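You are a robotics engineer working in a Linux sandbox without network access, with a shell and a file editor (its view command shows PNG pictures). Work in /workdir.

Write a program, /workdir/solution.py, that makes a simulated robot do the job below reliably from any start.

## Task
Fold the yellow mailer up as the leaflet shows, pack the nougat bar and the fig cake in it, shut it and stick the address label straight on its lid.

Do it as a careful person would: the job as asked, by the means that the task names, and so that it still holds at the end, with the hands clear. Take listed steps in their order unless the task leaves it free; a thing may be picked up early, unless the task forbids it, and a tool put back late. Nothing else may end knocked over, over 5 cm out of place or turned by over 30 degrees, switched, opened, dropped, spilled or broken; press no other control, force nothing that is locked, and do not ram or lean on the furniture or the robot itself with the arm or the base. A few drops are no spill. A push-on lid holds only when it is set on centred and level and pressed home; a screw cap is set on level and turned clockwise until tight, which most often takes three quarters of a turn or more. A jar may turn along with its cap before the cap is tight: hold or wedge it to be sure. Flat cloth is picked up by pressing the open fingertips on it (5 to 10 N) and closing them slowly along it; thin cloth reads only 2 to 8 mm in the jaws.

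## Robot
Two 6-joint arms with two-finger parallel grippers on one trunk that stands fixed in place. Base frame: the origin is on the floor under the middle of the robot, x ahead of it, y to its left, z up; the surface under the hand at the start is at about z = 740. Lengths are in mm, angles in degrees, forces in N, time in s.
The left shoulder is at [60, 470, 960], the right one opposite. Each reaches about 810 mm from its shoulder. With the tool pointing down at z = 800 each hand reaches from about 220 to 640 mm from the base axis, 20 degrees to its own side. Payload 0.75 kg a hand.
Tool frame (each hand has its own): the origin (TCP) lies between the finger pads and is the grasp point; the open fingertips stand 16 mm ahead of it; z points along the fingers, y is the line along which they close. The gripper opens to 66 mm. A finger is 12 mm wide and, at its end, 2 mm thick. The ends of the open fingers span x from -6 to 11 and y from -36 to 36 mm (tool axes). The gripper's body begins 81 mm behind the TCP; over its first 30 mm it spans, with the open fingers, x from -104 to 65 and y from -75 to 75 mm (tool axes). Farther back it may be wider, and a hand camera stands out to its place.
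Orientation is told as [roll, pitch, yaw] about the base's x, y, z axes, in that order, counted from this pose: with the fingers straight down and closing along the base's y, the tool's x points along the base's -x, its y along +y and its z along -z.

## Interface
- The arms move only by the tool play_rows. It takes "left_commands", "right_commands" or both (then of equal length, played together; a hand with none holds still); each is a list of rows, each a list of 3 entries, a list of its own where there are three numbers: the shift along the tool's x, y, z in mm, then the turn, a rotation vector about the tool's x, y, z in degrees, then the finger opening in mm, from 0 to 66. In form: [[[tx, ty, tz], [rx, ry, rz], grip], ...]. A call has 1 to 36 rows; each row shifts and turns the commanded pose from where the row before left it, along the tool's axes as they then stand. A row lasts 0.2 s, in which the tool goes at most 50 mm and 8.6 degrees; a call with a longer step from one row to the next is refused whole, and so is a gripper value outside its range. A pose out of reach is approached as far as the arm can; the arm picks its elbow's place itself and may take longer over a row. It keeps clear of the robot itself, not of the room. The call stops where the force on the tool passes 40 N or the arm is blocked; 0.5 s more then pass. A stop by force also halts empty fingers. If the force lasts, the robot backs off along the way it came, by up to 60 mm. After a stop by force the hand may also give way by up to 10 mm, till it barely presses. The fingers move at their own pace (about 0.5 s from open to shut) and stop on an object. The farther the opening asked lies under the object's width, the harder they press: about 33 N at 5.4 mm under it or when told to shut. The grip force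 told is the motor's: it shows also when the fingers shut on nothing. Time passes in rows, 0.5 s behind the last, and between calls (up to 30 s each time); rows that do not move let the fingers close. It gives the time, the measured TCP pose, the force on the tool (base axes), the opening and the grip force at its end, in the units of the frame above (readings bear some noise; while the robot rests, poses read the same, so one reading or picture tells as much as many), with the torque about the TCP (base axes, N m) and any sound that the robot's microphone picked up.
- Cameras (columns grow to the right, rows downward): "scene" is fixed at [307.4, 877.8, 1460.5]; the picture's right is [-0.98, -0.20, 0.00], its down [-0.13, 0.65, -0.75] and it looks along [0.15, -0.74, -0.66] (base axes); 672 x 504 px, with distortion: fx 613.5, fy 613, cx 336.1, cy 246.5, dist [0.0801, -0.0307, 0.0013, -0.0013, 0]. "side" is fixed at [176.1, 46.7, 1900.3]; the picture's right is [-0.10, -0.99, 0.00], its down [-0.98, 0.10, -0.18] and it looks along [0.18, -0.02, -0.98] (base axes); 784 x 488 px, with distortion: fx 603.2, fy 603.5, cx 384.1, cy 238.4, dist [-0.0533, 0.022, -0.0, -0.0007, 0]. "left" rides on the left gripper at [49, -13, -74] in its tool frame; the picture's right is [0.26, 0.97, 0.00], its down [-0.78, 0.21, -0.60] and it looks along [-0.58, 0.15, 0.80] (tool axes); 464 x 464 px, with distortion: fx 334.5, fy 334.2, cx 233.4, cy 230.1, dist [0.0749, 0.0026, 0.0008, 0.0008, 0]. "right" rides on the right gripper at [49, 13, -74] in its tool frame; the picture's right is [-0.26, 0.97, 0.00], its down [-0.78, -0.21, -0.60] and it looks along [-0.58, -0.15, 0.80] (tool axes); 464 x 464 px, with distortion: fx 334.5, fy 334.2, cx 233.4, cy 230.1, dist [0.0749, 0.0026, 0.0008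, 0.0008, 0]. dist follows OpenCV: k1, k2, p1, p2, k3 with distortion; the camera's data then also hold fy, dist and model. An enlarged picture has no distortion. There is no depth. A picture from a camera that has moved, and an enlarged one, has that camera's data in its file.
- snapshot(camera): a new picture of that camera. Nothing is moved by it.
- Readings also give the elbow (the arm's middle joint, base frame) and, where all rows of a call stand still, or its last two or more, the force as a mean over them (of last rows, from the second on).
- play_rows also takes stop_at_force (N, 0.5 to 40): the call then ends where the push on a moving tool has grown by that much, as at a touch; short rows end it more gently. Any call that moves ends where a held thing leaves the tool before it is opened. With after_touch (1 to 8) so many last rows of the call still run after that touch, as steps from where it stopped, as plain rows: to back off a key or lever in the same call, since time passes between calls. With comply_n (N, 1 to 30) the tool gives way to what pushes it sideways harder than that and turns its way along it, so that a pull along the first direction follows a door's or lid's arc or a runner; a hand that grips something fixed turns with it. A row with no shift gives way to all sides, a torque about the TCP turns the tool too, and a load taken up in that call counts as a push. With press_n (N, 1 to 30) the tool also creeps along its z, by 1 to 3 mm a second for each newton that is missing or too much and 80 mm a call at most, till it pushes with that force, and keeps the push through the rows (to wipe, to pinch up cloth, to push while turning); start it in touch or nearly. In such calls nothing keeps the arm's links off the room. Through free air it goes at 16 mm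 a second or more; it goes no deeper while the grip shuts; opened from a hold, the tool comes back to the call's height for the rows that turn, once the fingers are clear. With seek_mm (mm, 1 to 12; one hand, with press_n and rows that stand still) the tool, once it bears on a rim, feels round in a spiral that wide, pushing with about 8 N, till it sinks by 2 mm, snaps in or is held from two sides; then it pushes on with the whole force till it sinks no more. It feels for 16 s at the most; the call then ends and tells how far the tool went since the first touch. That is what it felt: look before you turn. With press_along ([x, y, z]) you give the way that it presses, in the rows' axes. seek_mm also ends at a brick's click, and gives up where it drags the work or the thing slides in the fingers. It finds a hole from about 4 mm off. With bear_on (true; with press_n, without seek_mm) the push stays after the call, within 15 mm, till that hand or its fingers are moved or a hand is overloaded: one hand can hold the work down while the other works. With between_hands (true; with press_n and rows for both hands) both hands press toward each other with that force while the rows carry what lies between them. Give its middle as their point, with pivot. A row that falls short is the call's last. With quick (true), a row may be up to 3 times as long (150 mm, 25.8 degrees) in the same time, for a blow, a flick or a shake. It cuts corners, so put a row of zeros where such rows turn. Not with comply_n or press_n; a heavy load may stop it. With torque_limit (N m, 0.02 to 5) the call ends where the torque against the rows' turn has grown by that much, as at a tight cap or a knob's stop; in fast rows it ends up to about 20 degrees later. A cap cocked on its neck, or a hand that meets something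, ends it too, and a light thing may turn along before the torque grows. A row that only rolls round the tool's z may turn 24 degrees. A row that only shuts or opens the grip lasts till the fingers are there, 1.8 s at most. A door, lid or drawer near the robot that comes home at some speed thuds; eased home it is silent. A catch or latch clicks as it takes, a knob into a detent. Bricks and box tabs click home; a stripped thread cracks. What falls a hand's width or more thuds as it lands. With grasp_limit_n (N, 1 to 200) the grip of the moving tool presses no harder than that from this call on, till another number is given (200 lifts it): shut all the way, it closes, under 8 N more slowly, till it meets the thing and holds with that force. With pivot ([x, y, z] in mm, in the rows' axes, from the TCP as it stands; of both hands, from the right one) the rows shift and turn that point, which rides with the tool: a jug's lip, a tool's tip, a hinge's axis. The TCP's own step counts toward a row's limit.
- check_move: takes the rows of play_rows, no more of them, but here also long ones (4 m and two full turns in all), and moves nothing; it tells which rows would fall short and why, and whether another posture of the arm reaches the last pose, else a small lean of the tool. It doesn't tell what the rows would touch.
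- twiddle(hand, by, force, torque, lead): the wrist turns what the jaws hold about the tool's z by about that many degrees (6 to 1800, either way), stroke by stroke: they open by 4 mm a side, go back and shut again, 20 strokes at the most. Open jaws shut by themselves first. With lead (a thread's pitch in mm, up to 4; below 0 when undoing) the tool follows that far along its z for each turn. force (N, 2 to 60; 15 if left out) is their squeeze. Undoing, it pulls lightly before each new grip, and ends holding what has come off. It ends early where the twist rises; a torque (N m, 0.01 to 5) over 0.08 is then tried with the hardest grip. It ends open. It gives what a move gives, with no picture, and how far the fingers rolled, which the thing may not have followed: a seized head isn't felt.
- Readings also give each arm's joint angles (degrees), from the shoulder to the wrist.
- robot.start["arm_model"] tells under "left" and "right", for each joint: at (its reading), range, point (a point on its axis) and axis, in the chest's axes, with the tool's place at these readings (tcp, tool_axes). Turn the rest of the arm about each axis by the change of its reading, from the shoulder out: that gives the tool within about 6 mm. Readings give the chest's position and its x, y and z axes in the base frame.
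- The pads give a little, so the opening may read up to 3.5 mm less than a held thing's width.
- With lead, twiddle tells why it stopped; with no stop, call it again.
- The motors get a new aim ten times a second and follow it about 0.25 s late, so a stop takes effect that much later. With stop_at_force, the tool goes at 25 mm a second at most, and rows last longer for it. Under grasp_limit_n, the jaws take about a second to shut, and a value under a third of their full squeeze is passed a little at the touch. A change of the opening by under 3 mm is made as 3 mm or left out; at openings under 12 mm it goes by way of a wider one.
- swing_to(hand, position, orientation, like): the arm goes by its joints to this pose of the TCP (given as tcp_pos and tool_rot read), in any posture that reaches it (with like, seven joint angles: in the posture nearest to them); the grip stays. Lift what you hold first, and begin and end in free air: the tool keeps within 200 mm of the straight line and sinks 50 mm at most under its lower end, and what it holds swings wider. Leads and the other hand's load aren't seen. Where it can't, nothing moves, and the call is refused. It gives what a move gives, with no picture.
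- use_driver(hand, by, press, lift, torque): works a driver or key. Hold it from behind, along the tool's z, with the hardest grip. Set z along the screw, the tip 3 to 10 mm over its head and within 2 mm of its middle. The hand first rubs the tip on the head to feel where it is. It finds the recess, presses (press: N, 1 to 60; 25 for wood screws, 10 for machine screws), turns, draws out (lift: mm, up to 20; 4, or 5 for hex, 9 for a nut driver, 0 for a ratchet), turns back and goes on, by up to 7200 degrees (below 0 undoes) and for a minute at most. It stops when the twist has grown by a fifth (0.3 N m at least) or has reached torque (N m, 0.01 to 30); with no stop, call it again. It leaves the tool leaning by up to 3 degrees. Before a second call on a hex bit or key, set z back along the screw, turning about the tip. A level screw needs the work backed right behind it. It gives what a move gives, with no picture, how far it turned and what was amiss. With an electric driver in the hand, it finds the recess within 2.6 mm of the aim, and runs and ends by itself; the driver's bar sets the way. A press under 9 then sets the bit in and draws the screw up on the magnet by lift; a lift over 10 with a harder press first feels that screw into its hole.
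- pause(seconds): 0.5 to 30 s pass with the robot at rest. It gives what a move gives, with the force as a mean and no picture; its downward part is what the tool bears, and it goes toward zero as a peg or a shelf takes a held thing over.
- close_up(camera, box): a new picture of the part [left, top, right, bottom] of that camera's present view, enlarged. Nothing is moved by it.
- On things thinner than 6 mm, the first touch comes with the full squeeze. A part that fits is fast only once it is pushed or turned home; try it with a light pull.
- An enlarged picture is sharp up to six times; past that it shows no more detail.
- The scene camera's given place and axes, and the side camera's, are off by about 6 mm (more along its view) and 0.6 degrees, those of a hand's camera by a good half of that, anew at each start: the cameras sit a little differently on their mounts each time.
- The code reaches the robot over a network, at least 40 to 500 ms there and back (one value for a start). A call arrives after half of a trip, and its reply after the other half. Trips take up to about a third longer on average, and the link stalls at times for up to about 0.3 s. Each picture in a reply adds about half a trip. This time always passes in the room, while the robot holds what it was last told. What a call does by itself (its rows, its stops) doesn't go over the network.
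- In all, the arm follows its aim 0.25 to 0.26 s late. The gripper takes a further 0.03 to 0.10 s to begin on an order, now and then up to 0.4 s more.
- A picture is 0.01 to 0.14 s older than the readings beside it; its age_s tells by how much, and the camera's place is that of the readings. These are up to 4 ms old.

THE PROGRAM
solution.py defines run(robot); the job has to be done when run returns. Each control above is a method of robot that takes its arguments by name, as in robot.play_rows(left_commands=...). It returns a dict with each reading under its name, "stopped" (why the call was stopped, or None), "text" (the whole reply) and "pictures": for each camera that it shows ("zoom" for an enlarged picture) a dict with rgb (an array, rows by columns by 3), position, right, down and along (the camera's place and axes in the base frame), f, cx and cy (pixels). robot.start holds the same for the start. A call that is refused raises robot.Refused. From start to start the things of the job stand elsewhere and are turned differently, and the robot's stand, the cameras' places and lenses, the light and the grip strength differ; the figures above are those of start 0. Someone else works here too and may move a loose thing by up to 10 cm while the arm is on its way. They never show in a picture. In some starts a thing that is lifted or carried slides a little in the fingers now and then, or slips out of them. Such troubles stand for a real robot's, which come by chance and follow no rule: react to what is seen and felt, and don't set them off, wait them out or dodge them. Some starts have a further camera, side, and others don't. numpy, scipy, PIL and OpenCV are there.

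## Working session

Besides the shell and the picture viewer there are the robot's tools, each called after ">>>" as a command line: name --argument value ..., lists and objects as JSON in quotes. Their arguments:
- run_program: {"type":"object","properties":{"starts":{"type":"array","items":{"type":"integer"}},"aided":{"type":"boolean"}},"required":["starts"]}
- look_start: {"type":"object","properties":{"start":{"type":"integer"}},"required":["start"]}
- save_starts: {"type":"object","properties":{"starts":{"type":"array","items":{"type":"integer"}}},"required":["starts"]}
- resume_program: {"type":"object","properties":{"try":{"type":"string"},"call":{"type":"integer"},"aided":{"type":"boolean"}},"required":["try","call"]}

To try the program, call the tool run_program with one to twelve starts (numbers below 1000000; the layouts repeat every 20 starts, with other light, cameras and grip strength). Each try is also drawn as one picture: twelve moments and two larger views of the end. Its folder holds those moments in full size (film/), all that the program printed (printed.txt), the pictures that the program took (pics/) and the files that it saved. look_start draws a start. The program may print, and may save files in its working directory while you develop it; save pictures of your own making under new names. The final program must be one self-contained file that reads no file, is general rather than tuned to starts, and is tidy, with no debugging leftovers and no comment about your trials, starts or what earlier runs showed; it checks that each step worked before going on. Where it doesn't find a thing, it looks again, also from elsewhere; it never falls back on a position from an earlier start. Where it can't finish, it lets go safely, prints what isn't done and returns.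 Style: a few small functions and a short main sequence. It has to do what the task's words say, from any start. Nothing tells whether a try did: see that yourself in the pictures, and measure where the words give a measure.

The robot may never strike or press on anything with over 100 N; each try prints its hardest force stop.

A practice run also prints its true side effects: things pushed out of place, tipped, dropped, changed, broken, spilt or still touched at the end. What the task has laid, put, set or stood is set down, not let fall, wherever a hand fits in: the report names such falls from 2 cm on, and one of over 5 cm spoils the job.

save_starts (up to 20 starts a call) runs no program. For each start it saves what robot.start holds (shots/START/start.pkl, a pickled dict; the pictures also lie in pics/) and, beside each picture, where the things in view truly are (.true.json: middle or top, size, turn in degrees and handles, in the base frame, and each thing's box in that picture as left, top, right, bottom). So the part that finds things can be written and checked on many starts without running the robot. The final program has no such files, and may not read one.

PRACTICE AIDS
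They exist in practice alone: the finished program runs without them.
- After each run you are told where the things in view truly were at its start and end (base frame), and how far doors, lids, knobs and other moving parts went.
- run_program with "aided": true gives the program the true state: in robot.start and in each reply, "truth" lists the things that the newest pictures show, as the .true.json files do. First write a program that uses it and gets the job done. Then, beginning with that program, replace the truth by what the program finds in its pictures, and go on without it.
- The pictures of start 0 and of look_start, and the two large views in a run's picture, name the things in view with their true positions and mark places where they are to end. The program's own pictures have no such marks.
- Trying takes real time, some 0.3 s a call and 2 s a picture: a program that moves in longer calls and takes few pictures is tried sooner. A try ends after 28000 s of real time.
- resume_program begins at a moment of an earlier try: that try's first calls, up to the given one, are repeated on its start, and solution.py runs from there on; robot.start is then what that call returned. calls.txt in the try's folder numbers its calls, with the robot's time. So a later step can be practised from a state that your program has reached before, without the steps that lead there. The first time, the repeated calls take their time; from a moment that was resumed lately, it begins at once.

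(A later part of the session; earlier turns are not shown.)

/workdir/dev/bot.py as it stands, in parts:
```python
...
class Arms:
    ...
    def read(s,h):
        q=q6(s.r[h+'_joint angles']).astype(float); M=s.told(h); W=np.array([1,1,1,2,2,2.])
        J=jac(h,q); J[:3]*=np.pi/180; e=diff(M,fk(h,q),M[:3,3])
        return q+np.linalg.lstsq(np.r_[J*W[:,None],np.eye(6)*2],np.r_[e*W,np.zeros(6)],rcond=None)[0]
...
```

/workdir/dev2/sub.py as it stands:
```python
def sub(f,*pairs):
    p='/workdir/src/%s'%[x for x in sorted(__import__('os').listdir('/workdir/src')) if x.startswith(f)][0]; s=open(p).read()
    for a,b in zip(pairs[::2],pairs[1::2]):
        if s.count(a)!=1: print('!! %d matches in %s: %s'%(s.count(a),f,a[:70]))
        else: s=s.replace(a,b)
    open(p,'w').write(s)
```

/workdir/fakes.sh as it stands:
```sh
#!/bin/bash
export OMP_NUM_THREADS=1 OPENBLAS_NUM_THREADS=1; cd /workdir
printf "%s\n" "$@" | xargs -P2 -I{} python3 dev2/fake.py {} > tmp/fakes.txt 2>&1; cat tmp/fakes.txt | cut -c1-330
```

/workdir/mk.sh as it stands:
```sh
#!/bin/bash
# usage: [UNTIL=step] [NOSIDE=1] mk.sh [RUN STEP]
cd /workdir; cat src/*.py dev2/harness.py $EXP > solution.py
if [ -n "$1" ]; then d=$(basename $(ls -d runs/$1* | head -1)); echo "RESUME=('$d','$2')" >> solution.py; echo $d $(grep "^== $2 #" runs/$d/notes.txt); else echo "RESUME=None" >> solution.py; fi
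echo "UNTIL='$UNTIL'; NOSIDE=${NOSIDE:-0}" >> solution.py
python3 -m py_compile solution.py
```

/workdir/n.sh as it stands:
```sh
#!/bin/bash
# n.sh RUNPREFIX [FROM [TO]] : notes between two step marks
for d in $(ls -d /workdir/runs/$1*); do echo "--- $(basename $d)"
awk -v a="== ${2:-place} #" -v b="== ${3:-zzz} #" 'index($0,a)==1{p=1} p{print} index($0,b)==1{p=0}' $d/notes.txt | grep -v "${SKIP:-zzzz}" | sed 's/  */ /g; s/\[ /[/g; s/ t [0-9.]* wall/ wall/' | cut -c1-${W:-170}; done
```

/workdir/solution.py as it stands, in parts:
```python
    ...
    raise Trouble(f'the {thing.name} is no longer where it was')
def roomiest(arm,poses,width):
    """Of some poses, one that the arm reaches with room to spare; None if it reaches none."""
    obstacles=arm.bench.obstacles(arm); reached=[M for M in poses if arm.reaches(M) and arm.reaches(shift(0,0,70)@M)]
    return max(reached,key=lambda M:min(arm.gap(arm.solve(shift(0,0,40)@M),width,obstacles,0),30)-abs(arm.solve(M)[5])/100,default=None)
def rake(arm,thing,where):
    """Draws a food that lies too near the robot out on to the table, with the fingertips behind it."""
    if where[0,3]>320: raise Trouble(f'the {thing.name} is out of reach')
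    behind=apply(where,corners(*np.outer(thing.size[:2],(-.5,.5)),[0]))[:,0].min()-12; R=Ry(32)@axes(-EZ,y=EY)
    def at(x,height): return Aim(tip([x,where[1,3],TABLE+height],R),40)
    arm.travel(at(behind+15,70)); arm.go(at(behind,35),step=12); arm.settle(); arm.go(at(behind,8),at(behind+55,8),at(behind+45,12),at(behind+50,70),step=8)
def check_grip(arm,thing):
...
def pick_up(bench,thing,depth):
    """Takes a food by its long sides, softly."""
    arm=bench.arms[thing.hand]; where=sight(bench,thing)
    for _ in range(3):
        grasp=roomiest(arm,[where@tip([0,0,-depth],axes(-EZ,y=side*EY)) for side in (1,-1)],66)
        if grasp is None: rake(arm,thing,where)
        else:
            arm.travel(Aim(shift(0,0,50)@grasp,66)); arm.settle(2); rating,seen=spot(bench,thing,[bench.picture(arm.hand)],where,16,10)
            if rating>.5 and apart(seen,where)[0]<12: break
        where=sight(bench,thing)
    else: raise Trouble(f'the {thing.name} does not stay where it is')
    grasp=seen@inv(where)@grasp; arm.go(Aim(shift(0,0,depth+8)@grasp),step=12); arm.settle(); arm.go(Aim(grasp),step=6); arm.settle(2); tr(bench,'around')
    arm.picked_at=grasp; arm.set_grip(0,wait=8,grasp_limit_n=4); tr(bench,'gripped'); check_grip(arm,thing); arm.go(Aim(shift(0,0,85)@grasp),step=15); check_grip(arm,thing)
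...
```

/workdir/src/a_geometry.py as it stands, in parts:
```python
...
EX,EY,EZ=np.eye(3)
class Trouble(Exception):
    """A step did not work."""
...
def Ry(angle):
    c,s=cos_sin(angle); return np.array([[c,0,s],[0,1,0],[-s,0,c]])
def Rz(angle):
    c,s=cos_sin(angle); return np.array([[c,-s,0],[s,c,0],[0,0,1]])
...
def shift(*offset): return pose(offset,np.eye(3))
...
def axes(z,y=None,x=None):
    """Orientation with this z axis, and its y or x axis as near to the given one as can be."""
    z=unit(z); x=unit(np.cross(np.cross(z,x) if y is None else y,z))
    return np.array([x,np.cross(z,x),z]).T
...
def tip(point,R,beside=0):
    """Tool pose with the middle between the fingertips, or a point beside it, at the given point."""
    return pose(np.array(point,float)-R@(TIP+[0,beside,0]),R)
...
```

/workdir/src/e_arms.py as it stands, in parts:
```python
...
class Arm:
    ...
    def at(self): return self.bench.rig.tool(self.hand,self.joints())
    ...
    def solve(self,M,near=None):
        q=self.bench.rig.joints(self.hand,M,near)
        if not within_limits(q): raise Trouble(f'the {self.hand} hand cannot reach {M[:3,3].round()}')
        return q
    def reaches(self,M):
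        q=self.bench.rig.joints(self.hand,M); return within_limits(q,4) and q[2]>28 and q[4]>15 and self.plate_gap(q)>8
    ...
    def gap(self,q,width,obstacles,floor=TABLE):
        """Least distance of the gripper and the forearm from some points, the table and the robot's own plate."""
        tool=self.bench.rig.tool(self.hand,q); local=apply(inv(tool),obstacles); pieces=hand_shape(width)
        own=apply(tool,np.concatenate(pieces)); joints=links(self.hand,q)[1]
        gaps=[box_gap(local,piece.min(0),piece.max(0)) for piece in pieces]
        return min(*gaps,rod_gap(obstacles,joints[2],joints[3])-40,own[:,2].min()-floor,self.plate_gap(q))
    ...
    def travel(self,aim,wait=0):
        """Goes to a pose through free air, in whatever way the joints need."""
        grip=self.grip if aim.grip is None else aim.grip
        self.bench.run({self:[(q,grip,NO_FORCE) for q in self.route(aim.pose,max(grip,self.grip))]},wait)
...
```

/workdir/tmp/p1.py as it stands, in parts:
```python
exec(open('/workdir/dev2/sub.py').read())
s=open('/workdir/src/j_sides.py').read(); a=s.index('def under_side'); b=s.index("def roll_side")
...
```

```bash
cd /workdir && cat > tmp/e.py <<'E'
exec(open('/workdir/dev2/sub.py').read())
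sub('l',"""        grasp=roomiest(arm,[where@tip([0,0,-depth],axes(-EZ,y=side*EY)) for side in (1,-1)],66)
""","""        grasp=roomiest(arm,[[where@tip([0,0,-depth],Rz(skew)@axes(-EZ,y=side*EY)) for side in (1,-1)] for skew in (0,7,-7)])
""",'''def roomiest(arm,poses,width):
    """Of some poses, one that the arm reaches with room to spare; None if it reaches none."""
    obstacles=arm.bench.obstacles(arm); reached=[M for M in poses if arm.reaches(M) and arm.reaches(shift(0,0,70)@M)]
    return max(reached,key=lambda M:min(arm.gap(arm.solve(shift(0,0,40)@M),width,obstacles,0),30)-abs(arm.solve(M)[5])/100,default=None)
''','''def roomiest(arm,choices):
    """From the first list of poses of which the arm reaches any, one with room to spare; else None."""
    obstacles=arm.bench.obstacles(arm)
    for poses in choices:
        reached=[M for M in poses if arm.reaches(M) and arm.reaches(shift(0,0,70)@M)]
        if reached: return max(reached,key=lambda M:min(arm.gap(arm.solve(shift(0,0,40)@M),66,obstacles,0),30)-abs(arm.solve(M)[5])/100)
''',"    if where[0,3]>320: raise Trouble(f'the {thing.name} is out of reach')\n","",
"Ry(32)@axes(-EZ,y=EY)","Ry(38)@axes(-EZ,y=EY)",
"    arm.travel(at(behind+15,70))","    if behind>260 or not arm.reaches(at(behind,8).pose): raise Trouble(f'the {thing.name} is out of reach')\n    arm.travel(at(behind+15,70))")
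E
python3 tmp/e.py; ./mk.sh;  ./fakes.sh 18 17 3 0; (sleep 200; top -b -n 2 -d 5 | tail -25 | head -14 > tmp/top.txt) > /dev/null 2>&1 &
```

```text
raked fig cake
18 END end left ears left-nougat bar 8#116; left side left-nougat bar 2#126; label right-feeder 3#449
17 END end label right-feeder 7#449
3 END end cake left-plate 11#376; label right-feeder 4#471
right ears: the right front ear does not stay folded
right ears: the right front ear does not stay folded
right ears: the right front ear does not stay folded
0 END end left ears left-nougat bar 8#119; label right-feeder 4#566
```

```bash
cd /workdir; ./mk.sh; (sleep 600; top -b -n 2 -d 5 | tail -25 | head -20 > tmp/top.txt) > /dev/null 2>&1 &
```

```text
(no output)
```

>>> run_program --starts '[100,101,108,118]' --aided true

```text
start 100: the program ran to its end; ended at 413 s after 246 calls; force stops 4, the hardest at 43 N; side effects: none; picture: runs/077_start100/film.png
truly, at the start (base frame, mm): yellow mailer middle [324.0, -52.0, 741.0], turned -77.0 degrees; nougat bar middle [541.0, 318.0, 748.0], turned -71.0 degrees; yellow mailer inside top [328.0, -51.0, 743.0], turned -77.0 degrees; fig cake middle [403.0, 312.0, 749.0], turned 29.0 degrees; address label middle [391.0, -365.0, 816.0], turned -125.0 degrees; yellow mailer left back ear middle [381.0, 86.0, 741.0], turned to 0.0 degrees (shut 90.0, open 0.0); yellow mailer left inner wall middle [279.0, 136.0, 741.0], turned to 0.0 degrees (shut 90.0, open 0.0); yellow mailer left wall top middle [287.0, 105.0, 741.0], turned to 0.0 degrees (shut 90.0, open 0.0); yellow mailer left lid wing middle [470.0, 95.0, 741.0], turned to 0.0 degrees (shut 90.0, open 0.0); yellow mailer left outer wall middle [294.0, 73.0, 741.0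], turned to -0.0 degrees (shut 90.0, open 0.0); yellow mailer right outer wall middle [353.0, -176.0, 741.0], turned to -0.0 degrees (shut 90.0, open 0.0); yellow mailer front wall middle [238.0, -72.0, 741.0], turned to 0.0 degrees (shut 90.0, open 0.0); yellow mailer right wall top middle [361.0, -208.0, 741.0], turned to 0.0 degrees (shut 90.0, open 0.0); yellow mailer back wall middle [410.0, -31.0, 741.0], turned to -0.0 degrees (shut 90.0, open 0.0); yellow mailer right front ear middle [267.0, -190.0, 741.0], turned to -0.0 degrees (shut 90.0, open 0.0); yellow mailer right back ear middle [437.0, -149.0, 741.0], turned to 0.0 degrees (shut 90.0, open 0.0)
truly, at the end (base frame, mm): yellow mailer middle [433.0, -78.0, 741.0], turned -107.0 degrees; nougat bar middle [541.0, 318.0, 748.0], turned -71.0 degrees; yellow mailer inside top [436.0, -79.0, 743.0], turned -107.0 degrees; fig cake middle [403.0, 312.0, 749.0], turned 29.0 degrees; address label middle [391.0, -365.0, 815.0], turned -125.0 degrees; label feeder middle [438.0, -399.0, 777.0], turned -125.0 degrees; yellow mailer right inner wall middle [375.0, -262.0, 743.0], turned to 0.1 degrees (shut 90.0, open 0.0); yellow mailer right wall top middle [385.0, -231.0, 742.0], turned to -0.1 degrees (shut 90.0, open 0.0); yellow mailer right front ear middle [332.0, -173.0, 768.0], turned to -1.1 degrees (shut 90.0, open 0.0); yellow mailer left wall top middle [473.0, 53.0, 789.0], turned to 47.0 degrees (shut 90.0, open 0.0); yellow mailer left inner wall middle [466.0, 29.0, 808.0], turned to 51.8 degrees (shut 90.0, open 0.0); yellow mailer right outer wall middle [395.0, -200.0, 742.0], turned to 0.7 degrees (shut 90.0, open 0.0); yellow mailer left front ear middle [422.0, 33.0, 776.0], turned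 to 72.7 degrees (shut 90.0, open 0.0); leaflet middle [771.0, 337.0, 873.0], turned -92.0 degrees; yellow mailer left outer wall middle [468.0, 35.0, 764.0], turned to 48.8 degrees (shut 90.0, open 0.0); yellow mailer right back ear middle [472.0, -217.0, 762.0], turned to -1.4 degrees (shut 90.0, open 0.0)
truly, parts that move: yellow mailer left back ear turns from 90 (shut) to 0 (open) degrees: 0 at the start, 0 to 145.9 on the way, 74.6 at the end; yellow mailer left inner wall turns from 90 (shut) to 0 (open) degrees: 0 at the start, 0 to 110.5 on the way, 51.8 at the end; yellow mailer left wall top turns from 90 (shut) to 0 (open) degrees: 0 at the start, 0 to 99.8 on the way, 47 at the end; yellow mailer left lid wing turns from 90 (shut) to 0 (open) degrees: 0 at the start, -2.5 to 0.4 on the way, -1.4 at the end; yellow mailer left outer wall turns from 90 (shut) to 0 (open) degrees: -0 at the start, -0 to 90.5 on the way, 48.8 at the end; yellow mailer right outer wall turns from 90 (shut) to 0 (open) degrees: -0 at the start, -0 to 0.9 on the way, 0.7 at the end; yellow mailer front wall turns from 90 (shut) to 0 (open) degrees: 0 at the start, 0 to 140.6 on the way, 73.3 at the end; yellow mailer right wall top turns from 90 (shut) to 0 (open) degrees: 0 at the start, -0.1 to 0 on the way, -0.1 at the end
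left hold: stopped in row 5 (left hand): the force on the tool passed its limit at 43 N (the readings are from after the stop); the commanded pose is now the measured one
left hold: stopped in row 5 (left hand): the force on the tool passed its limit at 40 N (the readings are from after the stop); the commanded pose is now the measured one
left hold: stopped in row 5 (left hand): the force on the tool passed its limit at 40 N (the readings are from after the stop); the commanded pose is now the measured one
left hold: stopped in row 5 (left hand): the force on the tool passed its limit at 40 N (the readings are from after the stop); the commanded pose is now the measured one

start 101: the program ran to its end; ended at 280 s after 124 calls; force stops 4, the hardest at 46 N; side effects: none; picture: runs/077_start101/film.png
truly, at the start (base frame, mm): yellow mailer middle [514.0, -8.0, 741.0], turned 89.0 degrees; nougat bar middle [523.0, 313.0, 748.0], turned -134.0 degrees; yellow mailer inside top [510.0, -8.0, 743.0], turned 89.0 degrees; fig cake middle [381.0, 317.0, 749.0], turned 62.0 degrees; address label middle [394.0, -289.0, 816.0], turned -103.0 degrees; yellow mailer right lid wing middle [340.0, 106.0, 741.0], turned to 0.0 degrees (shut 90.0, open 0.0); yellow mailer right back ear middle [430.0, 116.0, 741.0], turned to 0.0 degrees (shut 90.0, open 0.0); yellow mailer left lid wing middle [335.0, -112.0, 741.0], turned to 0.0 degrees (shut 90.0, open 0.0); yellow mailer lid middle [339.0, -3.0, 741.0], turned to -0.0 degrees (shut 90.0, open 0.0); yellow mailer left back ear middle [424.0, -127.0, 741.0], turned to 0.0 degrees (shut 90.0, open 0.0); yellow mailer back wall middle [425.0, -5.0, 741.0], turned to -0.0 degrees (shut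 90.0, open 0.0); yellow mailer right inner wall middle [519.0, 185.0, 741.0], turned to 0.0 degrees (shut 90.0, open 0.0); yellow mailer tuck flap middle [255.0, -1.0, 741.0], turned to -0.0 degrees (shut 90.0, open 0.0); yellow mailer right wall top middle [518.0, 153.0, 741.0], turned to 0.0 degrees (shut 90.0, open 0.0); yellow mailer right outer wall middle [517.0, 120.0, 741.0], turned to -0.0 degrees (shut 90.0, open 0.0); yellow mailer left outer wall middle [511.0, -136.0, 741.0], turned to -0.0 degrees (shut 90.0, open 0.0)
truly, at the end (base frame, mm): yellow mailer middle [451.0, 54.0, 742.0], turned 169.0 degrees; nougat bar middle [523.0, 313.0, 748.0], turned -134.0 degrees; yellow mailer inside top [450.0, 50.0, 743.0], turned 169.0 degrees; fig cake middle [381.0, 317.0, 749.0], turned 62.0 degrees; address label middle [406.0, -290.0, 815.0], turned -114.0 degrees; yellow mailer right front ear middle [349.0, 163.0, 742.0], turned to 0.0 degrees (shut 90.0, open 0.0); label feeder middle [456.0, -302.0, 777.0], turned -105.0 degrees; yellow mailer right inner wall middle [261.0, 91.0, 742.0], turned to 0.0 degrees (shut 90.0, open 0.0); yellow mailer right wall top middle [293.0, 85.0, 742.0], turned to 0.2 degrees (shut 90.0, open 0.0); yellow mailer right outer wall middle [325.0, 78.0, 742.0], turned to 0.0 degrees (shut 90.0, open 0.0); yellow mailer tuck flap middle [402.0, -200.0, 741.0], turned to 0.0 degrees (shut 90.0, open 0.0); yellow mailer front wall middle [468.0, 141.0, 742.0], turned to 0.0 degrees (shut 90.0, open 0.0); yellow mailer right back ear middle [316.0, -9.0, 742.0], turned to 0.0 degrees (shut 90.0, open 0.0); yellow mailer right lid wing middle [311.0, -99.0, 742.0], turned to 0.1 degrees (shut 90.0, open 0.0); yellow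 mailer lid middle [418.0, -118.0, 742.0], turned to 0.0 degrees (shut 90.0, open 0.0)
truly, parts that move: yellow mailer right lid wing turns from 90 (shut) to 0 (open) degrees: 0 at the start, 0 to 0.1 on the way, 0.1 at the end; yellow mailer right back ear turns from 90 (shut) to 0 (open) degrees: 0 at the start, 0 to 0 on the way, 0 at the end; yellow mailer left lid wing turns from 90 (shut) to 0 (open) degrees: 0 at the start, 0 to 0 on the way, 0 at the end; yellow mailer lid turns from 90 (shut) to 0 (open) degrees: -0 at the start, -0 to -0 on the way, 0 at the end; yellow mailer left back ear turns from 90 (shut) to 0 (open) degrees: 0 at the start, 0 to 0 on the way, 0 at the end; yellow mailer back wall turns from 90 (shut) to 0 (open) degrees: -0 at the start, -0 to -0 on the way, -0 at the end; yellow mailer right inner wall turns from 90 (shut) to 0 (open) degrees: 0 at the start, 0 to 0.1 on the way, 0 at the end; yellow mailer tuck flap turns from 90 (shut) to 0 (open) degrees: -0 at the start, -0 to -0 on the way, 0 at the end
place: stopped in row 18 (right hand): the force on the tool passed its limit at 40 N (the readings are from after the stop); the commanded pose is now the measured one
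place: stopped in row 25 (right hand): the force on the tool passed its limit at 42 N (the readings are from after the stop); the commanded pose is now the measured one
place: stopped in row 16 (right hand): the force on the tool passed its limit at 46 N (the readings are from after the stop); the commanded pose is now the measured one
place: stopped in row 11 (right hand): the force on the tool passed its limit at 40 N (the readings are from after the stop); the commanded pose is now the measured one

start 108: the program ran to its end; ended at 835 s after 544 calls; force stops 0; side effects: none; picture: runs/077_start108/film.png
truly, at the start (base frame, mm): yellow mailer middle [354.0, -46.0, 741.0], turned -77.0 degrees; nougat bar middle [476.0, 322.0, 748.0], turned 155.0 degrees; yellow mailer inside top [358.0, -45.0, 743.0], turned -77.0 degrees; fig cake middle [397.0, 473.0, 749.0], turned 17.0 degrees; address label middle [485.0, -268.0, 816.0], turned -84.0 degrees; yellow mailer front wall middle [268.0, -66.0, 741.0], turned to 0.0 degrees (shut 90.0, open 0.0); yellow mailer back wall middle [441.0, -26.0, 741.0], turned to -0.0 degrees (shut 90.0, open 0.0); yellow mailer right outer wall middle [383.0, -171.0, 741.0], turned to -0.0 degrees (shut 90.0, open 0.0); yellow mailer left outer wall middle [325.0, 78.0, 741.0], turned to -0.0 degrees (shut 90.0, open 0.0); yellow mailer right front ear middle [297.0, -184.0, 741.0], turned to -0.0 degrees (shut 90.0, open 0.0); yellow mailer left front ear middle [242.0, 52.0, 741.0], turned to -0.0 degrees (shut 90.0, open 0.0); yellow mailer right back ear middle [467.0, -144.0, 741.0], turned to 0.0 degrees (shut 90.0, open 0.0); yellow mailer left back ear middle [412.0, 91.0, 741.0], turned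 to 0.0 degrees (shut 90.0, open 0.0); yellow mailer right wall top middle [391.0, -203.0, 741.0], turned to 0.0 degrees (shut 90.0, open 0.0); yellow mailer left wall top middle [318.0, 110.0, 741.0], turned to 0.0 degrees (shut 90.0, open 0.0); yellow mailer left inner wall middle [310.0, 142.0, 741.0], turned to 0.0 degrees (shut 90.0, open 0.0)
truly, at the end (base frame, mm): yellow mailer middle [395.0, 84.0, 741.0], turned -92.0 degrees; nougat bar middle [373.0, 87.0, 751.0], turned -92.0 degrees; yellow mailer inside top [399.0, 84.0, 743.0], turned -92.0 degrees; fig cake middle [424.0, 85.0, 752.0], turned 88.0 degrees; address label middle [395.0, 81.0, 800.0], turned -92.0 degrees; yellow mailer left wall top middle [398.0, 179.0, 800.0], turned to 92.6 degrees (shut 90.0, open 0.0); yellow mailer left back ear middle [431.0, 178.0, 769.0], turned to 89.5 degrees (shut 90.0, open 0.0); yellow mailer left outer wall middle [398.0, 182.0, 771.0], turned to 89.5 degrees (shut 90.0, open 0.0); yellow mailer left lid wing middle [398.0, 170.0, 776.0], turned to 91.7 degrees (shut 90.0, open 0.0); yellow mailer left inner wall middle [398.0, 175.0, 771.0], turned to 86.7 degrees (shut 90.0, open 0.0); yellow mailer left front ear middle [365.0, 180.0, 770.0], turned to 89.5 degrees (shut 90.0, open 0.0); yellow mailer lid middle [395.0, 84.0, 798.0], turned to 91.4 degrees (shut 90.0, open 0.0); yellow mailer back wall middle [453.0, 82.0, 771.0], turned to 90.9 degrees (shut 90.0, open 0.0); yellow mailer tuck flap middle [339.0, 86.0, 770.0], turned to 88.2 degrees (shut 90.0, open 0.0); yellow mailer front wall middle [335.0, 86.0, 771.0], turned to 89.3 degrees (shut 90.0, open 0.0); leaflet middle [749.0, 394.0, 873.0], turned -88.0 degrees
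truly, parts that move: yellow mailer front wall turns from 90 (shut) to 0 (open) degrees: 0 at the start, 0 to 141.3 on the way, 89.3 at the end; yellow mailer back wall turns from 90 (shut) to 0 (open) degrees: -0 at the start, -0 to 106.6 on the way, 90.9 at the end; yellow mailer right outer wall turns from 90 (shut) to 0 (open) degrees: -0 at the start, -0 to 90.4 on the way, 89.5 at the end; yellow mailer left outer wall turns from 90 (shut) to 0 (open) degrees: -0 at the start, -0 to 90.5 on the way, 89.5 at the end; yellow mailer right front ear turns from 90 (shut) to 0 (open) degrees: -0 at the start, -7.7 to 160 on the way, 89.5 at the end; yellow mailer left front ear turns from 90 (shut) to 0 (open) degrees: -0 at the start, -7.7 to 142.4 on the way, 89.5 at the end; yellow mailer right back ear turns from 90 (shut) to 0 (open) degrees: 0 at the start, 0 to 163.4 on the way, 89.5 at the end; yellow mailer left back ear turns from 90 (shut) to 0 (open) degrees: 0 at the start, 0 to 142.9 on the way, 89.5 at the end

start 118: the program ran to its end; ended at 752 s after 491 calls; force stops 1, the hardest at 51 N; side effects: none; picture: runs/077_start118/film.png
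truly, at the start (base frame, mm): yellow mailer middle [332.0, 57.0, 741.0], turned -64.0 degrees; nougat bar middle [465.0, 350.0, 748.0], turned 77.0 degrees; yellow mailer inside top [335.0, 59.0, 743.0], turned -64.0 degrees; fig cake middle [233.0, 334.0, 749.0], turned 106.0 degrees; address label middle [331.0, -349.0, 816.0], turned -76.0 degrees; yellow mailer right outer wall middle [388.0, -58.0, 741.0], turned to -0.0 degrees (shut 90.0, open 0.0); yellow mailer right front ear middle [306.0, -90.0, 741.0], turned to -0.0 degrees (shut 90.0, open 0.0); yellow mailer right wall top middle [402.0, -87.0, 741.0], turned to 0.0 degrees (shut 90.0, open 0.0); yellow mailer left lid wing middle [442.0, 233.0, 741.0], turned to 0.0 degrees (shut 90.0, open 0.0); yellow mailer right inner wall middle [416.0, -116.0, 741.0], turned to 0.0 degrees (shut 90.0, open 0.0); yellow mailer left back ear middle [357.0, 204.0, 741.0], turned to 0.0 degrees (shut 90.0, open 0.0); yellow mailer right back ear middle [463.0, -13.0, 741.0], turned to 0.0 degrees (shut 90.0, open 0.0); yellow mailer front wall middle [252.0, 19.0, 741.0], turned to 0.0 degrees (shut 90.0, open 0.0); yellow mailer back wall middle [411.0, 96.0, 741.0], turned to -0.0 degrees (shut 90.0, open 0.0); yellow mailer lid middle [489.0, 134.0, 741.0], turned to -0.0 degrees (shut 90.0, open 0.0); yellow mailer tuck flap middle [564.0, 171.0, 741.0], turned to -0.0 degrees (shut 90.0, open 0.0)
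truly, at the end (base frame, mm): yellow mailer middle [397.0, 91.0, 741.0], turned -90.0 degrees; nougat bar middle [465.0, 350.0, 748.0], turned 77.0 degrees; yellow mailer inside top [401.0, 91.0, 743.0], turned -90.0 degrees; fig cake middle [233.0, 334.0, 749.0], turned 106.0 degrees; address label middle [331.0, -351.0, 816.0], turned -76.0 degrees; label feeder middle [387.0, -337.0, 777.0], turned -76.0 degrees; yellow mailer left lid wing middle [435.0, 177.0, 859.0], turned to 91.4 degrees (shut 90.0, open 0.0); yellow mailer left wall top middle [398.0, 186.0, 800.0], turned to 92.7 degrees (shut 90.0, open 0.0); yellow mailer left front ear middle [365.0, 186.0, 770.0], turned to 89.5 degrees (shut 90.0, open 0.0); yellow mailer left outer wall middle [398.0, 189.0, 771.0], turned to 89.5 degrees (shut 90.0, open 0.0); yellow mailer left inner wall middle [398.0, 182.0, 771.0], turned to 86.6 degrees (shut 90.0, open 0.0); yellow mailer left back ear middle [431.0, 186.0, 770.0], turned to 89.5 degrees (shut 90.0, open 0.0); yellow mailer tuck flap middle [456.0, 90.0, 941.0], turned to 0.0 degrees (shut 90.0, open 0.0); yellow mailer front wall middle [338.0, 91.0, 771.0], turned to 89.4 degrees (shut 90.0, open 0.0); yellow mailer lid middle [456.0, 90.0, 858.0], turned to 0.1 degrees (shut 90.0, open 0.0)
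truly, parts that move: yellow mailer right outer wall turns from 90 (shut) to 0 (open) degrees: -0 at the start, -0 to 90.4 on the way, 89.5 at the end; yellow mailer right front ear turns from 90 (shut) to 0 (open) degrees: -0 at the start, -6.4 to 159.9 on the way, 89.5 at the end; yellow mailer right wall top turns from 90 (shut) to 0 (open) degrees: 0 at the start, 0 to 100.1 on the way, 89.5 at the end; yellow mailer left lid wing turns from 90 (shut) to 0 (open) degrees: 0 at the start, -2.1 to 172 on the way, 91.4 at the end; yellow mailer right inner wall turns from 90 (shut) to 0 (open) degrees: 0 at the start, 0 to 107.9 on the way, 89.8 at the end; yellow mailer left back ear turns from 90 (shut) to 0 (open) degrees: 0 at the start, 0 to 150.4 on the way, 89.5 at the end; yellow mailer right back ear turns from 90 (shut) to 0 (open) degrees: 0 at the start, 0 to 158.9 on the way, 89.5 at the end; yellow mailer front wall turns from 90 (shut) to 0 (open) degrees: 0 at the start, -0.1 to 140.5 on the way, 89.4 at the end
left side: stopped in row 2 (left hand): the force on the tool passed its limit at 51 N (the readings are from after the stop); the commanded pose is now the measured one
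cake: the fig cake is no longer where it was
cake: the fig cake is no longer where it was
cake: the fig cake is no longer where it was
cake: the fig cake is no longer where it was
```

```bash
cd /workdir; cat tmp/top.txt | cut -c1-110; grep "^==" runs/077_start108/notes.txt | cut -c4- | sed -n '1p;4p;5p;9p;15p;21p;26p'; SKIP="rock\|route" ./n.sh 077_start100 "left ears" "left hold"; grep -A12 "== left hold" runs/077_start100/notes.txt | cut -c1-170
```

```text
12110 root      20   0       0      0      0 I   0.0   0.0   0:00.65 kworker/0+
12115 root      20   0       0      0      0 I   0.0   0.0   0:00.53 kworker/1+
12258 root      20   0       0      0      0 I   0.0   0.0   0:00.04 kworker/u+
12281 agent     20   0    5768   2608   1572 S   0.0   0.1   0:00.00 bash
12294 root      20   0       0      0      0 I   0.0   0.0   0:00.36 kworker/0+
12297 agent     20   0   20448  16888   8776 S   0.0   0.4   0:00.82 python3.13
12298 agent     20   0    5260   4220   3712 S   0.0   0.1   0:00.00 sh
12299 agent     20   0    7696   3184   2804 S   0.0   0.1   0:00.00 timeout
12300 agent     20   0  495564 144920  58248 S   0.0   3.6   0:34.44 python3.13
12307 agent     20   0   20400  16748   8784 S   0.0   0.4   0:00.78 python3.13
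12309 agent     20   0    5260   4212   3704 S   0.0   0.1   0:00.00 sh
12310 agent     20   0    7696   3240   2856 S   0.0   0.1   0:00.00 timeout
12315 agent     20   0   20460  16844   8820 S   0.0   0.4   0:00.87 python3.13
12317 root      20   0       0      0      0 I   0.0   0.0   0:00.45 kworker/1+
12319 agent     20   0    5260   4208   3700 S   0.0   0.1   0:00.00 sh
12320 agent     20   0    7696   3272   2888 S   0.0   0.1   0:00.00 timeout
12321 agent     20   0  489092 139524  58432 S   0.0   3.4   0:26.85 python3.13
12323 agent     20   0    5260   4216   3708 S   0.0   0.1   0:00.00 sh
12324 agent     20   0    7696   3304   2924 S   0.0   0.1   0:00.00 timeout
12329 root      20   0       0      0      0 I   0.0   0.0   0:00.02 kworker/u+
survey #0 t 0.0 wall 0 pic 0 rows 0 cpu 1
place #42 t 94.8 wall 172 pic 28 rows 129 cpu 15
front #54 t 113.5 wall 230 pic 32 rows 181 cpu 17
left side #135 t 249.8 wall 693 pic 70 rows 592 cpu 30
right top #261 t 450.3 wall 1458 pic 135 rows 1272 cpu 52
cake #335 t 548.2 wall 1875 pic 160 rows 1656 cpu 59
end #544 t 832.6 wall 2826 pic 242 rows 2501 cpu 84
--- 077_start100
== left ears #120 wall 533 pic 60 rows 446 cpu 27
 . ear in #123 front=68 back=88 feL=142 L e[2 -1 1] w0.0 g15 R e[-2 6 4] w2.2 g20 
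look front ear #130 scsileri 0.93 [450 6 0 -91] e[0 1 0] front=69 back=87 feL=74
 . ear in #133 back=88 beL=146 feL=73 L e[0 0 -4] w0.0 g16 R e[-2 6 4] w2.2 g20 
look back ear #140 scsileri 0.93 [450 5 0 -90] e[1 1 0] front=69 back=87 beL=75 feL=74
== left side #140 wall 670 pic 69 rows 568 cpu 32
 . tipped #142 back=84 wiR=-2 L e[-1 0 0] w0.0 g15 R e[0 1 -5] w2.2 g20 
 . at edge #143 back=84 beL=75 wiR=-2 L e[1 3 -4] w0.0 g15 R e[0 0 -5] w2.0 g20 
 . lowered #144 back=76 ouL=7 toL=10 inL=9 beL=75 wiR=2 L e[3 5 -3] w0.0 g15 R e[2 -2 3] w3.6 g20 
 . half #145 back=76 ouL=55 toL=6 inL=5 beL=77 feL=73 wiR=2 L e[1 0 -1] w0.0 g16 R e[2 -2 3] w3.6 g20 
look half #149 scsileri 0.92 [448 -5 0 -89] e[0 0 -1] front=68 back=77 ouL=54 toL=4? inL=10(5)? beL=78 feL=74
look wall #154 scsileri 0.88 [450 -4 0 -88] e[1 0 0] front=68 back=92 ouL=54 toL=4? inL=11(4)? beL=78(88) feL=74
 . up #155 back=91 ouL=90 toL=35 inL=12 beL=90 feL=95 wiL=-2 L e[4 5 -3] w0.0 g16 R e[1 0 3] w2.6 g20 
look up #159 scsileri 0.84 [450 -4 0 -88] e[1 0 0] front=68 back=92 ouL=91 toL=36? inL=11? beL=90 feL=90(95)
 . over #160 front=68 back=91 ouL=90 toL=43 inL=10 beL=90 feL=97 wiR=2 L e[3 1 0] w66.0 g0 R e[0 0 3] w2.8 g20 
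 . upright #161 front=91 back=91 ouL=90 toL=62 inL=11 beL=90 feL=90 wiR=2 L e[-2 2 -4] w39.6 g1 R e[0 0 3] w2.8 g20 
look upright #165 scsileri 0.92 [448 -6 0 -87] e[1 -1 -1] front=91 back=92 ouL=91 toL=60? inL=14? beL=90 feL=90
 . again #166 front=90 back=91 ouL=90 toL=60 inL=7 beL=90 feL=90 wiR=2 L e[4 5 -2] w39.6 g2 R e[0 0 3] w2.8 g20 
look upright #170 scsileri 0.91 [448 -6 0 -87] e[1 -1 0] front=89 back=92 ouL=91 toL=57? inL=11(7)? beL=90 feL=90
 . flat #171 front=90 back=91 ouL=90 toL=100 inL=10 beL=90 feL=90 wiR=2 L e[4 2 -2] w35.4 g2 R e[0 0 3] w2.8 g19 
 . locked #172 front=90 back=91 ouL=90 toL=99 inL=59 beL=90 feL=90 L e[-1 9 -16] w32.6 g0 R e[-3 4 3] w2.8 g20 
 . swung #173 front=85 back=91 ouL=89 toL=94 inL=43 beL=90 feL=89 L e[0 6 -10] w44.8 g0 R e[-3 4 3] w2.6 g20 
look swung #176 scsiri 0.92 [448 1 0 -90] e[1 -1 -1] front=85 back=91 ouL=89 toL=105(94)? inL=31(43)? beL=90 feL=90
 . deep #177 front=84 back=91 ouL=88 toL=91 inL=51 beL=90 feL=89 L e[0 1 -3] w52.4 g1 R e[-3 4 3] w2.6 g21 
 . rolled #178 front=84 back=91 ouL=89 toL=92 inL=66 beL=90 feL=90 L e[-1 1 0] w27.6 g1 R e[-3 4 3] w2.6 g20 
 . home #179 front=85 back=91 ouL=89 toL=92 inL=71 beL=90 feL=90 L e[-2 0 1] w22.6 g19 R e[-2 3 3] w2.6 g21 
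look rolled #191 scsileri 0.90 [450 1 0 -91] e[0 0 -1] front=80 back=91 ouL=86 toL=91(58)? inL=89(67)? beL=90 feL=90
== left top #191 wall 921 pic 101 rows 778 cpu 42
 . pressed #196 back=92 ouL=63 toL=42 inL=69 beL=89 feL=99 wiR=-3 L e[1 -8 6] w0.0 g15 R e[-3 3 3] w2.2 g20 
== left hold #197 wall 945 pic 101 rows 802 cpu 42
== left hold #197 t 321.6 wall 945 pic 101 rows 802 cpu 42
TEXT []
TROUBLE stopped in row 5 (left hand): the force on the tool passed its limit at 43 N (the readings are from after the stop); the commanded pose is now the measured one #1
look again #209 scsileri 0.70 [451   0   0 -91] e[-1  0 -1] front=90(73) back=91
TEXT []
TROUBLE stopped in row 5 (left hand): the force on the tool passed its limit at 40 N (the readings are from after the stop); the commanded pose is now the measured one #2
look again #221 scsileri 0.70 [452  -1   0 -91] e[-1 -1 -1] front=89(73) back=90
TEXT []
TROUBLE stopped in row 5 (left hand): the force on the tool passed its limit at 40 N (the readings are from after the stop); the commanded pose is now the measured one #2
look again #233 scsileri 0.69 [450   0   0 -91] e[-1  0 -1] front=89(73) back=90
TEXT []
TROUBLE stopped in row 5 (left hand): the force on the tool passed its limit at 40 N (the readings are from after the stop); the commanded pose is now the measured one #2
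   route right 31 margin 2 [  6. 147.]
```

```bash
cd /workdir && for s in 100 108 118; do echo "--- $s"; grep -E "^ \. (deep|rolled|home|rock|pressed)|look rolled|TROUBLE" runs/077_start$s/notes.txt | sed 's/  */ /g; s/\[ /[/g; s/be[LR]=[0-9]* //; s/fe[LR]=[0-9]* //' | cut -c1-135 | head -${N:-24} | awk -v s=$s 's!=100 || NR<12'; done
```

```text
--- 100
 . deep #177 front=84 back=91 ouL=88 toL=91 inL=51 L e[0 1 -3] w52.4 g1 R e[-3 4 3] w2.6 g21 
 . rolled #178 front=84 back=91 ouL=89 toL=92 inL=66 L e[-1 1 0] w27.6 g1 R e[-3 4 3] w2.6 g20 
 . home #179 front=85 back=91 ouL=89 toL=92 inL=71 L e[-2 0 1] w22.6 g19 R e[-2 3 3] w2.6 g21 
 . rock 3 #180 front=83 back=91 ouL=89 toL=76 inL=95 wiR=-2 L e[1 1 0] w16.0 g17 R e[-1 2 3] w2.6 g20 
 . rock 6 #181 front=83 back=91 ouL=90 toL=70 inL=109 wiR=-2 L e[2 2 0] w10.4 g16 R e[-1 1 3] w2.4 g20 
 . rock 9 #182 front=83 back=91 ouL=90 toL=68 inL=110 wiR=-2 L e[2 1 0] w10.8 g17 R e[-1 1 3] w2.4 g20 
 . rock 12 #183 front=83 back=91 ouL=90 toL=66 inL=110 wiR=-2 L e[2 -1 0] w13.2 g20 R e[-1 1 3] w2.4 g20 
 . rock 0 #184 front=83 back=91 ouL=90 toL=70 inL=110 wiR=-2 L e[1 1 0] w8.6 g12 R e[-2 3 3] w2.4 g20 
 . rock -6 #185 front=83 back=91 ouL=90 toL=70 inL=110 wiR=-2 L e[1 2 -1] w9.2 g20 R e[-2 2 3] w2.4 g20 
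look rolled #191 scsileri 0.90 [450 1 0 -91] e[0 0 -1] front=80 back=91 ouL=86 toL=91(58)? inL=89(67)? feL=90
 . pressed #196 back=92 ouL=63 toL=42 inL=69 wiR=-3 L e[1 -8 6] w0.0 g15 R e[-3 3 3] w2.2 g20 
--- 108
 . deep #172 front=84 back=91 ouL=88 toL=91 inL=51 wiR=-4 L e[0 1 -4] w51.8 g0 R e[-2 5 5] w1.9 g33 
 . rolled #173 front=85 back=91 ouL=89 toL=92 inL=68 wiR=-4 L e[-1 1 -2] w25.3 g2 R e[-2 5 5] w1.9 g33 
 . home #174 front=84 back=91 ouL=90 toL=79 inL=88 wiR=-4 L e[-1 0 0] w19.0 g16 R e[-1 3 5] w1.9 g33 
 . rock 3 #175 front=83 back=91 ouL=90 toL=69 inL=111 wiR=-4 L e[1 1 -1] w8.6 g20 R e[1 2 5] w1.9 g33 
 . rock 6 #176 front=83 back=91 ouL=90 toL=69 inL=111 wiR=-4 L e[1 0 -1] w9.0 g33 R e[1 2 5] w1.9 g33 
 . rock 9 #177 front=83 back=91 ouL=90 toL=66 inL=113 wiR=-4 L e[1 -1 -1] w10.2 g33 R e[0 2 5] w1.9 g33 
 . rock 12 #178 front=83 back=91 ouL=90 toL=62 inL=114 wiR=-4 L e[0 -2 -1] w12.6 g33 R e[-1 3 5] w1.9 g33 
 . rock 0 #179 front=83 back=91 ouL=90 toL=79 inL=101 wiR=-5 L e[0 1 -2] w8.2 g33 R e[-2 5 5] w1.9 g33 
 . rock -6 #180 front=84 back=91 ouL=90 toL=80 inL=100 wiR=-5 L e[0 1 -3] w9.1 g34 R e[-2 4 5] w1.9 g34 click, click
look rolled #185 scsiri 0.93 [453 28 0 -90] e[1 5 0] front=87 back=91 ouL=91 toL=86(80)? inL=90(99)? wiR=0(-5)
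 . pressed #190 back=91 ouL=90 toL=95 inL=86 wiR=-5 L e[-1 -1 -3] w0.0 g25 R e[-2 4 5] w1.9 g33 
 . deep #249 front=88 ouR=88 toR=92 inR=50 L e[0 0 -1] w8.3 g33 R e[0 0 -1] w52.5 g0 
 . rolled #250 front=88 ouR=89 toR=98 inR=61 L e[0 0 -1] w8.3 g33 R e[-1 0 2] w25.0 g2 
 . home #251 front=88 ouR=89 toR=96 inR=66 L e[1 0 -1] w8.3 g33 R e[-1 2 3] w22.6 g30 
 . rock 3 #252 front=88 ouR=89 toR=82 inR=85 L e[1 0 -1] w8.3 g33 R e[-1 2 2] w18.1 g24 
 . rock 6 #253 front=88 ouR=90 toR=70 inR=106 L e[1 0 -1] w8.3 g33 R e[0 0 3] w11.5 g26 
 . rock 9 #254 front=88 ouR=90 toR=69 inR=110 L e[1 0 -1] w8.3 g33 R e[0 0 3] w10.9 g24 
 . rock 12 #255 front=88 ouR=90 toR=66 inR=109 L e[1 0 -1] w8.3 g33 R e[0 2 3] w13.1 g32 
 . rock 0 #256 front=88 ouR=90 toR=76 inR=104 L e[1 -1 -1] w8.3 g33 R e[-1 0 2] w8.3 g30 
 . rock -6 #257 front=88 ouR=90 toR=80 inR=100 L e[1 -1 -1] w8.3 g33 R e[0 0 1] w9.0 g32 click, click
look rolled #261 scsi 0.92 [386 100 0 -90] e[2 5 0] front=89 back=90 ouR=91 toR=90(81)? inR=90(99)? feR=90
 . pressed #266 ouR=90 toR=94 inR=86 L e[1 -1 -1] w8.3 g33 R e[2 1 1] w0.0 g26 
--- 118
TROUBLE stopped in row 2 (left hand): the force on the tool passed its limit at 51 N (the readings are from after the stop); the comman
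 . deep #196 front=85 back=88 ouL=88 toL=92 inL=56 L e[-5 5 -4] w52.0 g0 R e[0 2 0] w2.2 g21 
 . rolled #197 front=85 back=88 ouL=89 toL=93 inL=69 L e[-5 2 -3] w27.0 g1 R e[0 2 0] w2.2 g21 
 . home #198 front=84 back=88 ouL=89 toL=85 inL=81 L e[-7 1 0] w21.5 g13 R e[0 2 0] w2.2 g21 
 . rock 3 #199 front=83 back=87 ouL=90 toL=71 inL=109 L e[-6 4 -2] w8.5 g18 R e[1 1 0] w2.2 g21 
 . rock 6 #200 front=83 back=87 ouL=90 toL=71 inL=109 L e[-6 3 -2] w9.0 g19 R e[1 1 0] w2.2 g21 
 . rock 9 #201 front=83 back=87 ouL=90 toL=70 inL=109 L e[-6 2 -2] w10.8 g21 R e[1 1 0] w2.2 g21 
 . rock 12 #202 front=83 back=87 ouL=90 toL=70 inL=109 L e[-6 0 -2] w13.5 g21 R e[1 1 0] w2.2 g21 
 . rock 0 #203 front=83 back=87 ouL=90 toL=77 inL=103 L e[-7 2 -3] w8.5 g20 R e[0 2 0] w2.2 g21 
 . rock -6 #204 front=84 back=87 ouL=90 toL=80 inL=101 L e[-6 2 -3] w9.2 g21 R e[0 2 0] w2.2 g21 click, click
look rolled #209 scsiri 0.85 [433 45 0 -90] e[-1 0 0] front=87 back=88 ouL=90 toL=90(80)? inL=89(100)? feL=90
 . pressed #214 back=88 ouL=90 toL=95 inL=86 L e[1 -1 1] w0.0 g16 R e[0 2 0] w2.2 g21 
 . deep #272 front=90 ouR=88 toR=92 inR=54 L e[-6 2 -3] w8.5 g22 R e[0 -3 -3] w53.0 g0 
 . rolled #273 front=90 ouR=89 toR=98 inR=63 L e[-6 2 -3] w8.5 g21 R e[-1 0 -1] w27.0 g1 
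 . home #274 front=90 ouR=89 toR=94 inR=67 L e[-6 2 -3] w8.5 g21 R e[-3 2 2] w23.2 g19 
 . rock 3 #275 front=90 ouR=89 toR=79 inR=89 L e[-6 2 -3] w8.5 g21 R e[-2 1 1] w17.5 g20 
 . rock 6 #276 front=90 ouR=90 toR=70 inR=108 L e[-6 2 -3] w8.5 g21 R e[-1 -1 1] w11.0 g20 
 . rock 9 #277 front=90 ouR=90 toR=72 inR=107 L e[-6 2 -3] w8.5 g21 R e[-1 0 1] w10.8 g21 
 . rock 12 #278 front=90 ouR=90 toR=71 inR=108 L e[-6 2 -3] w8.5 g21 R e[-1 2 1] w13.5 g21 
 . rock 0 #279 front=90 ouR=90 toR=80 inR=100 L e[-6 0 -3] w8.5 g21 R e[-1 0 0] w8.5 g21 click, click
 . rock -6 #280 front=90 ouR=90 toR=80 inR=100 L e[-6 0 -3] w8.5 g21 R e[-1 0 -1] w9.2 g22 
look rolled #284 scsi 0.85 [379 100 0 -90] e[-1 1 0] front=90 back=89 ouR=91 toR=90(81)? inR=90(99)? feR=90
 . pressed #289 ouR=90 toR=95 inR=86 L e[-6 0 -3] w8.5 g21 R e[-2 3 -2] w0.0 g16 
TROUBLE the fig cake is no longer where it was #374 wiL=92 wiR=92
```

```bash
cd /workdir && SKIP="xxx" W=190 ./n.sh 077_start101 place | cut -c1-150; grep -B6 -A4 "TROUBLE stopped" runs/077_start118/notes.txt | cut -c1-170; grep -A8 "== cake" runs/077_start118/notes.txt | cut -c1-150
```

```text
--- 077_start101
== place #42 wall 191 pic 34 rows 142 cpu 16
plan [468. -1.5 88.7] [445. 10. 260.] 18
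spots ((190, 0), (-120, 85)) [445. 10. 140.]
 . dragged #49 L e[10 3 3] w0.0 g26 R e[-2 1 3] w0.0 g26 
look dragged #54 scsile 0.95 [502 47 0 130] e[4 5 0] 
plan [463.5 15. 129.9] [445. 10. 260.] 14
spots ((120, -85), (-45, 256)) [455. 10. 180.]
TEXT []
TROUBLE stopped in row 18 (right hand): the force on the tool passed its limit at 40 N (the readings are from after the stop); the commanded pose is n
look again #72 scsileri 0.96 [477 50 0 144] e[4 5 0] 
plan [447.9 9.1 144.2] [445. 10. 260.] 13
spots ((120, -85), (45, 256)) [445. 10. 190.]
TEXT []
TROUBLE stopped in row 25 (right hand): the force on the tool passed its limit at 42 N (the readings are from after the stop); the commanded pose is n
look again #90 scsileri 0.95 [463 57 0 157] e[4 4 1] 
plan [443.6 11.4 156.6] [445. 10. 260.] 11
spots ((120, -85), (45, 256)) [445. 10. 200.]
TEXT []
TROUBLE stopped in row 16 (right hand): the force on the tool passed its limit at 46 N (the readings are from after the stop); the commanded pose is n
look again #108 scsileri 0.94 [457 60 0 165] e[4 5 0] 
plan [443.9 11.5 165. ] [445. 10. 260.] 11
spots ((120, -85), (45, 256)) [445. 10. 210.]
TEXT []
TROUBLE stopped in row 11 (right hand): the force on the tool passed its limit at 40 N (the readings are from after the stop); the commanded pose is n
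GAVE UP
 . up #145 back=91 ouL=90 toL=31 inL=10 beL=91 feL=94 wiL=-2 L e[ 9  7 -3] w0.0 g16 R e[1 1 6] w3.0 g21 
look up #149 scsileri 0.84 [447  20   0 -86] e[-1  0  0] front=69 back=92 ouL=91 toL=33? inL=9? beL=90 feL=90(94)
 . over #150 front=41 back=92 ouL=89 toL=40 inL=7 feL=98 wiR=2 L e[0 0 3] w66.0 g0 R e[ 11 -10   5] w3.0 g21 
 . upright #151 front=54 back=92 lid=-2 ouL=50 toL=23 feL=74 L e[0 2 4] w38.2 g0 R e[ 16 -15   5] w2.5 g22 
look upright #155 scsileri 0.47 [471  14  -1 -92] e[-1  4 -1] front=88(54) back=92 ouL=97(50) toL=54(23)? inL=12(1)? beL=90 feL=90(74)
TEXT []
TROUBLE stopped in row 2 (left hand): the force on the tool passed its limit at 51 N (the readings are from after the stop); the commanded pose is now the measured one #1
look again #166 scsileri 0.86 [435  42   0 -89] e[-1  1  0] front=69 back=91 ouL=45 toL=13? inL=13? beL=88 feL=75
 . half #169 back=91 ouL=56 toL=23 beL=88 feL=74 L e[-3  2 -3] w0.0 g16 R e[2 0 2] w2.0 g20 
look half #173 scsileri 0.82 [435  42   0 -89] e[-1  1  0] front=69 back=91 ouL=55 toL=17(23)? inL=11(1)? beL=89 feL=75
look wall #178 scsileri 0.81 [435  42   0 -89] e[-1  1  0] front=69 back=88 ouL=55 toL=18(23)? inL=11(1)? beL=87 feL=75
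== cake #359 t 570.8 wall 2041 pic 149 rows 1825 cpu 69
look pin #368 scsileri 0.85 [393  89   0 -89] e[-1  1  0] front=90 back=91 wiL=93 wiR=91
 . pinned #372 wiL=92 wiR=92 L e[-5  3  1] w35.5 g0 R e[1 0 0] w46.5 g0 
spot fig cake #374 scsi 1.00 [233 333 758 -73] e[ 0 -1  0  1]
TROUBLE the fig cake is no longer where it was #374 wiL=92 wiR=92
look again #386 scsileri 0.90 [394  90   0 -89] e[0 1 0] front=90 back=91 wiL=92 wiR=90
 . pinched outer #392 front=88 back=90 wiR=91 R e[-7  3 -9] w8.5 g21 
look held again #397 scsile 0.90 [394  92   0 -89] e[-1  1  0] front=87 back=91 wiL=93 wiR=90
look pin #406 scsileri 0.82 [404  56   0 -71] e[-1  2  0] front=89 back=90 wiL=92 wiR=92
```

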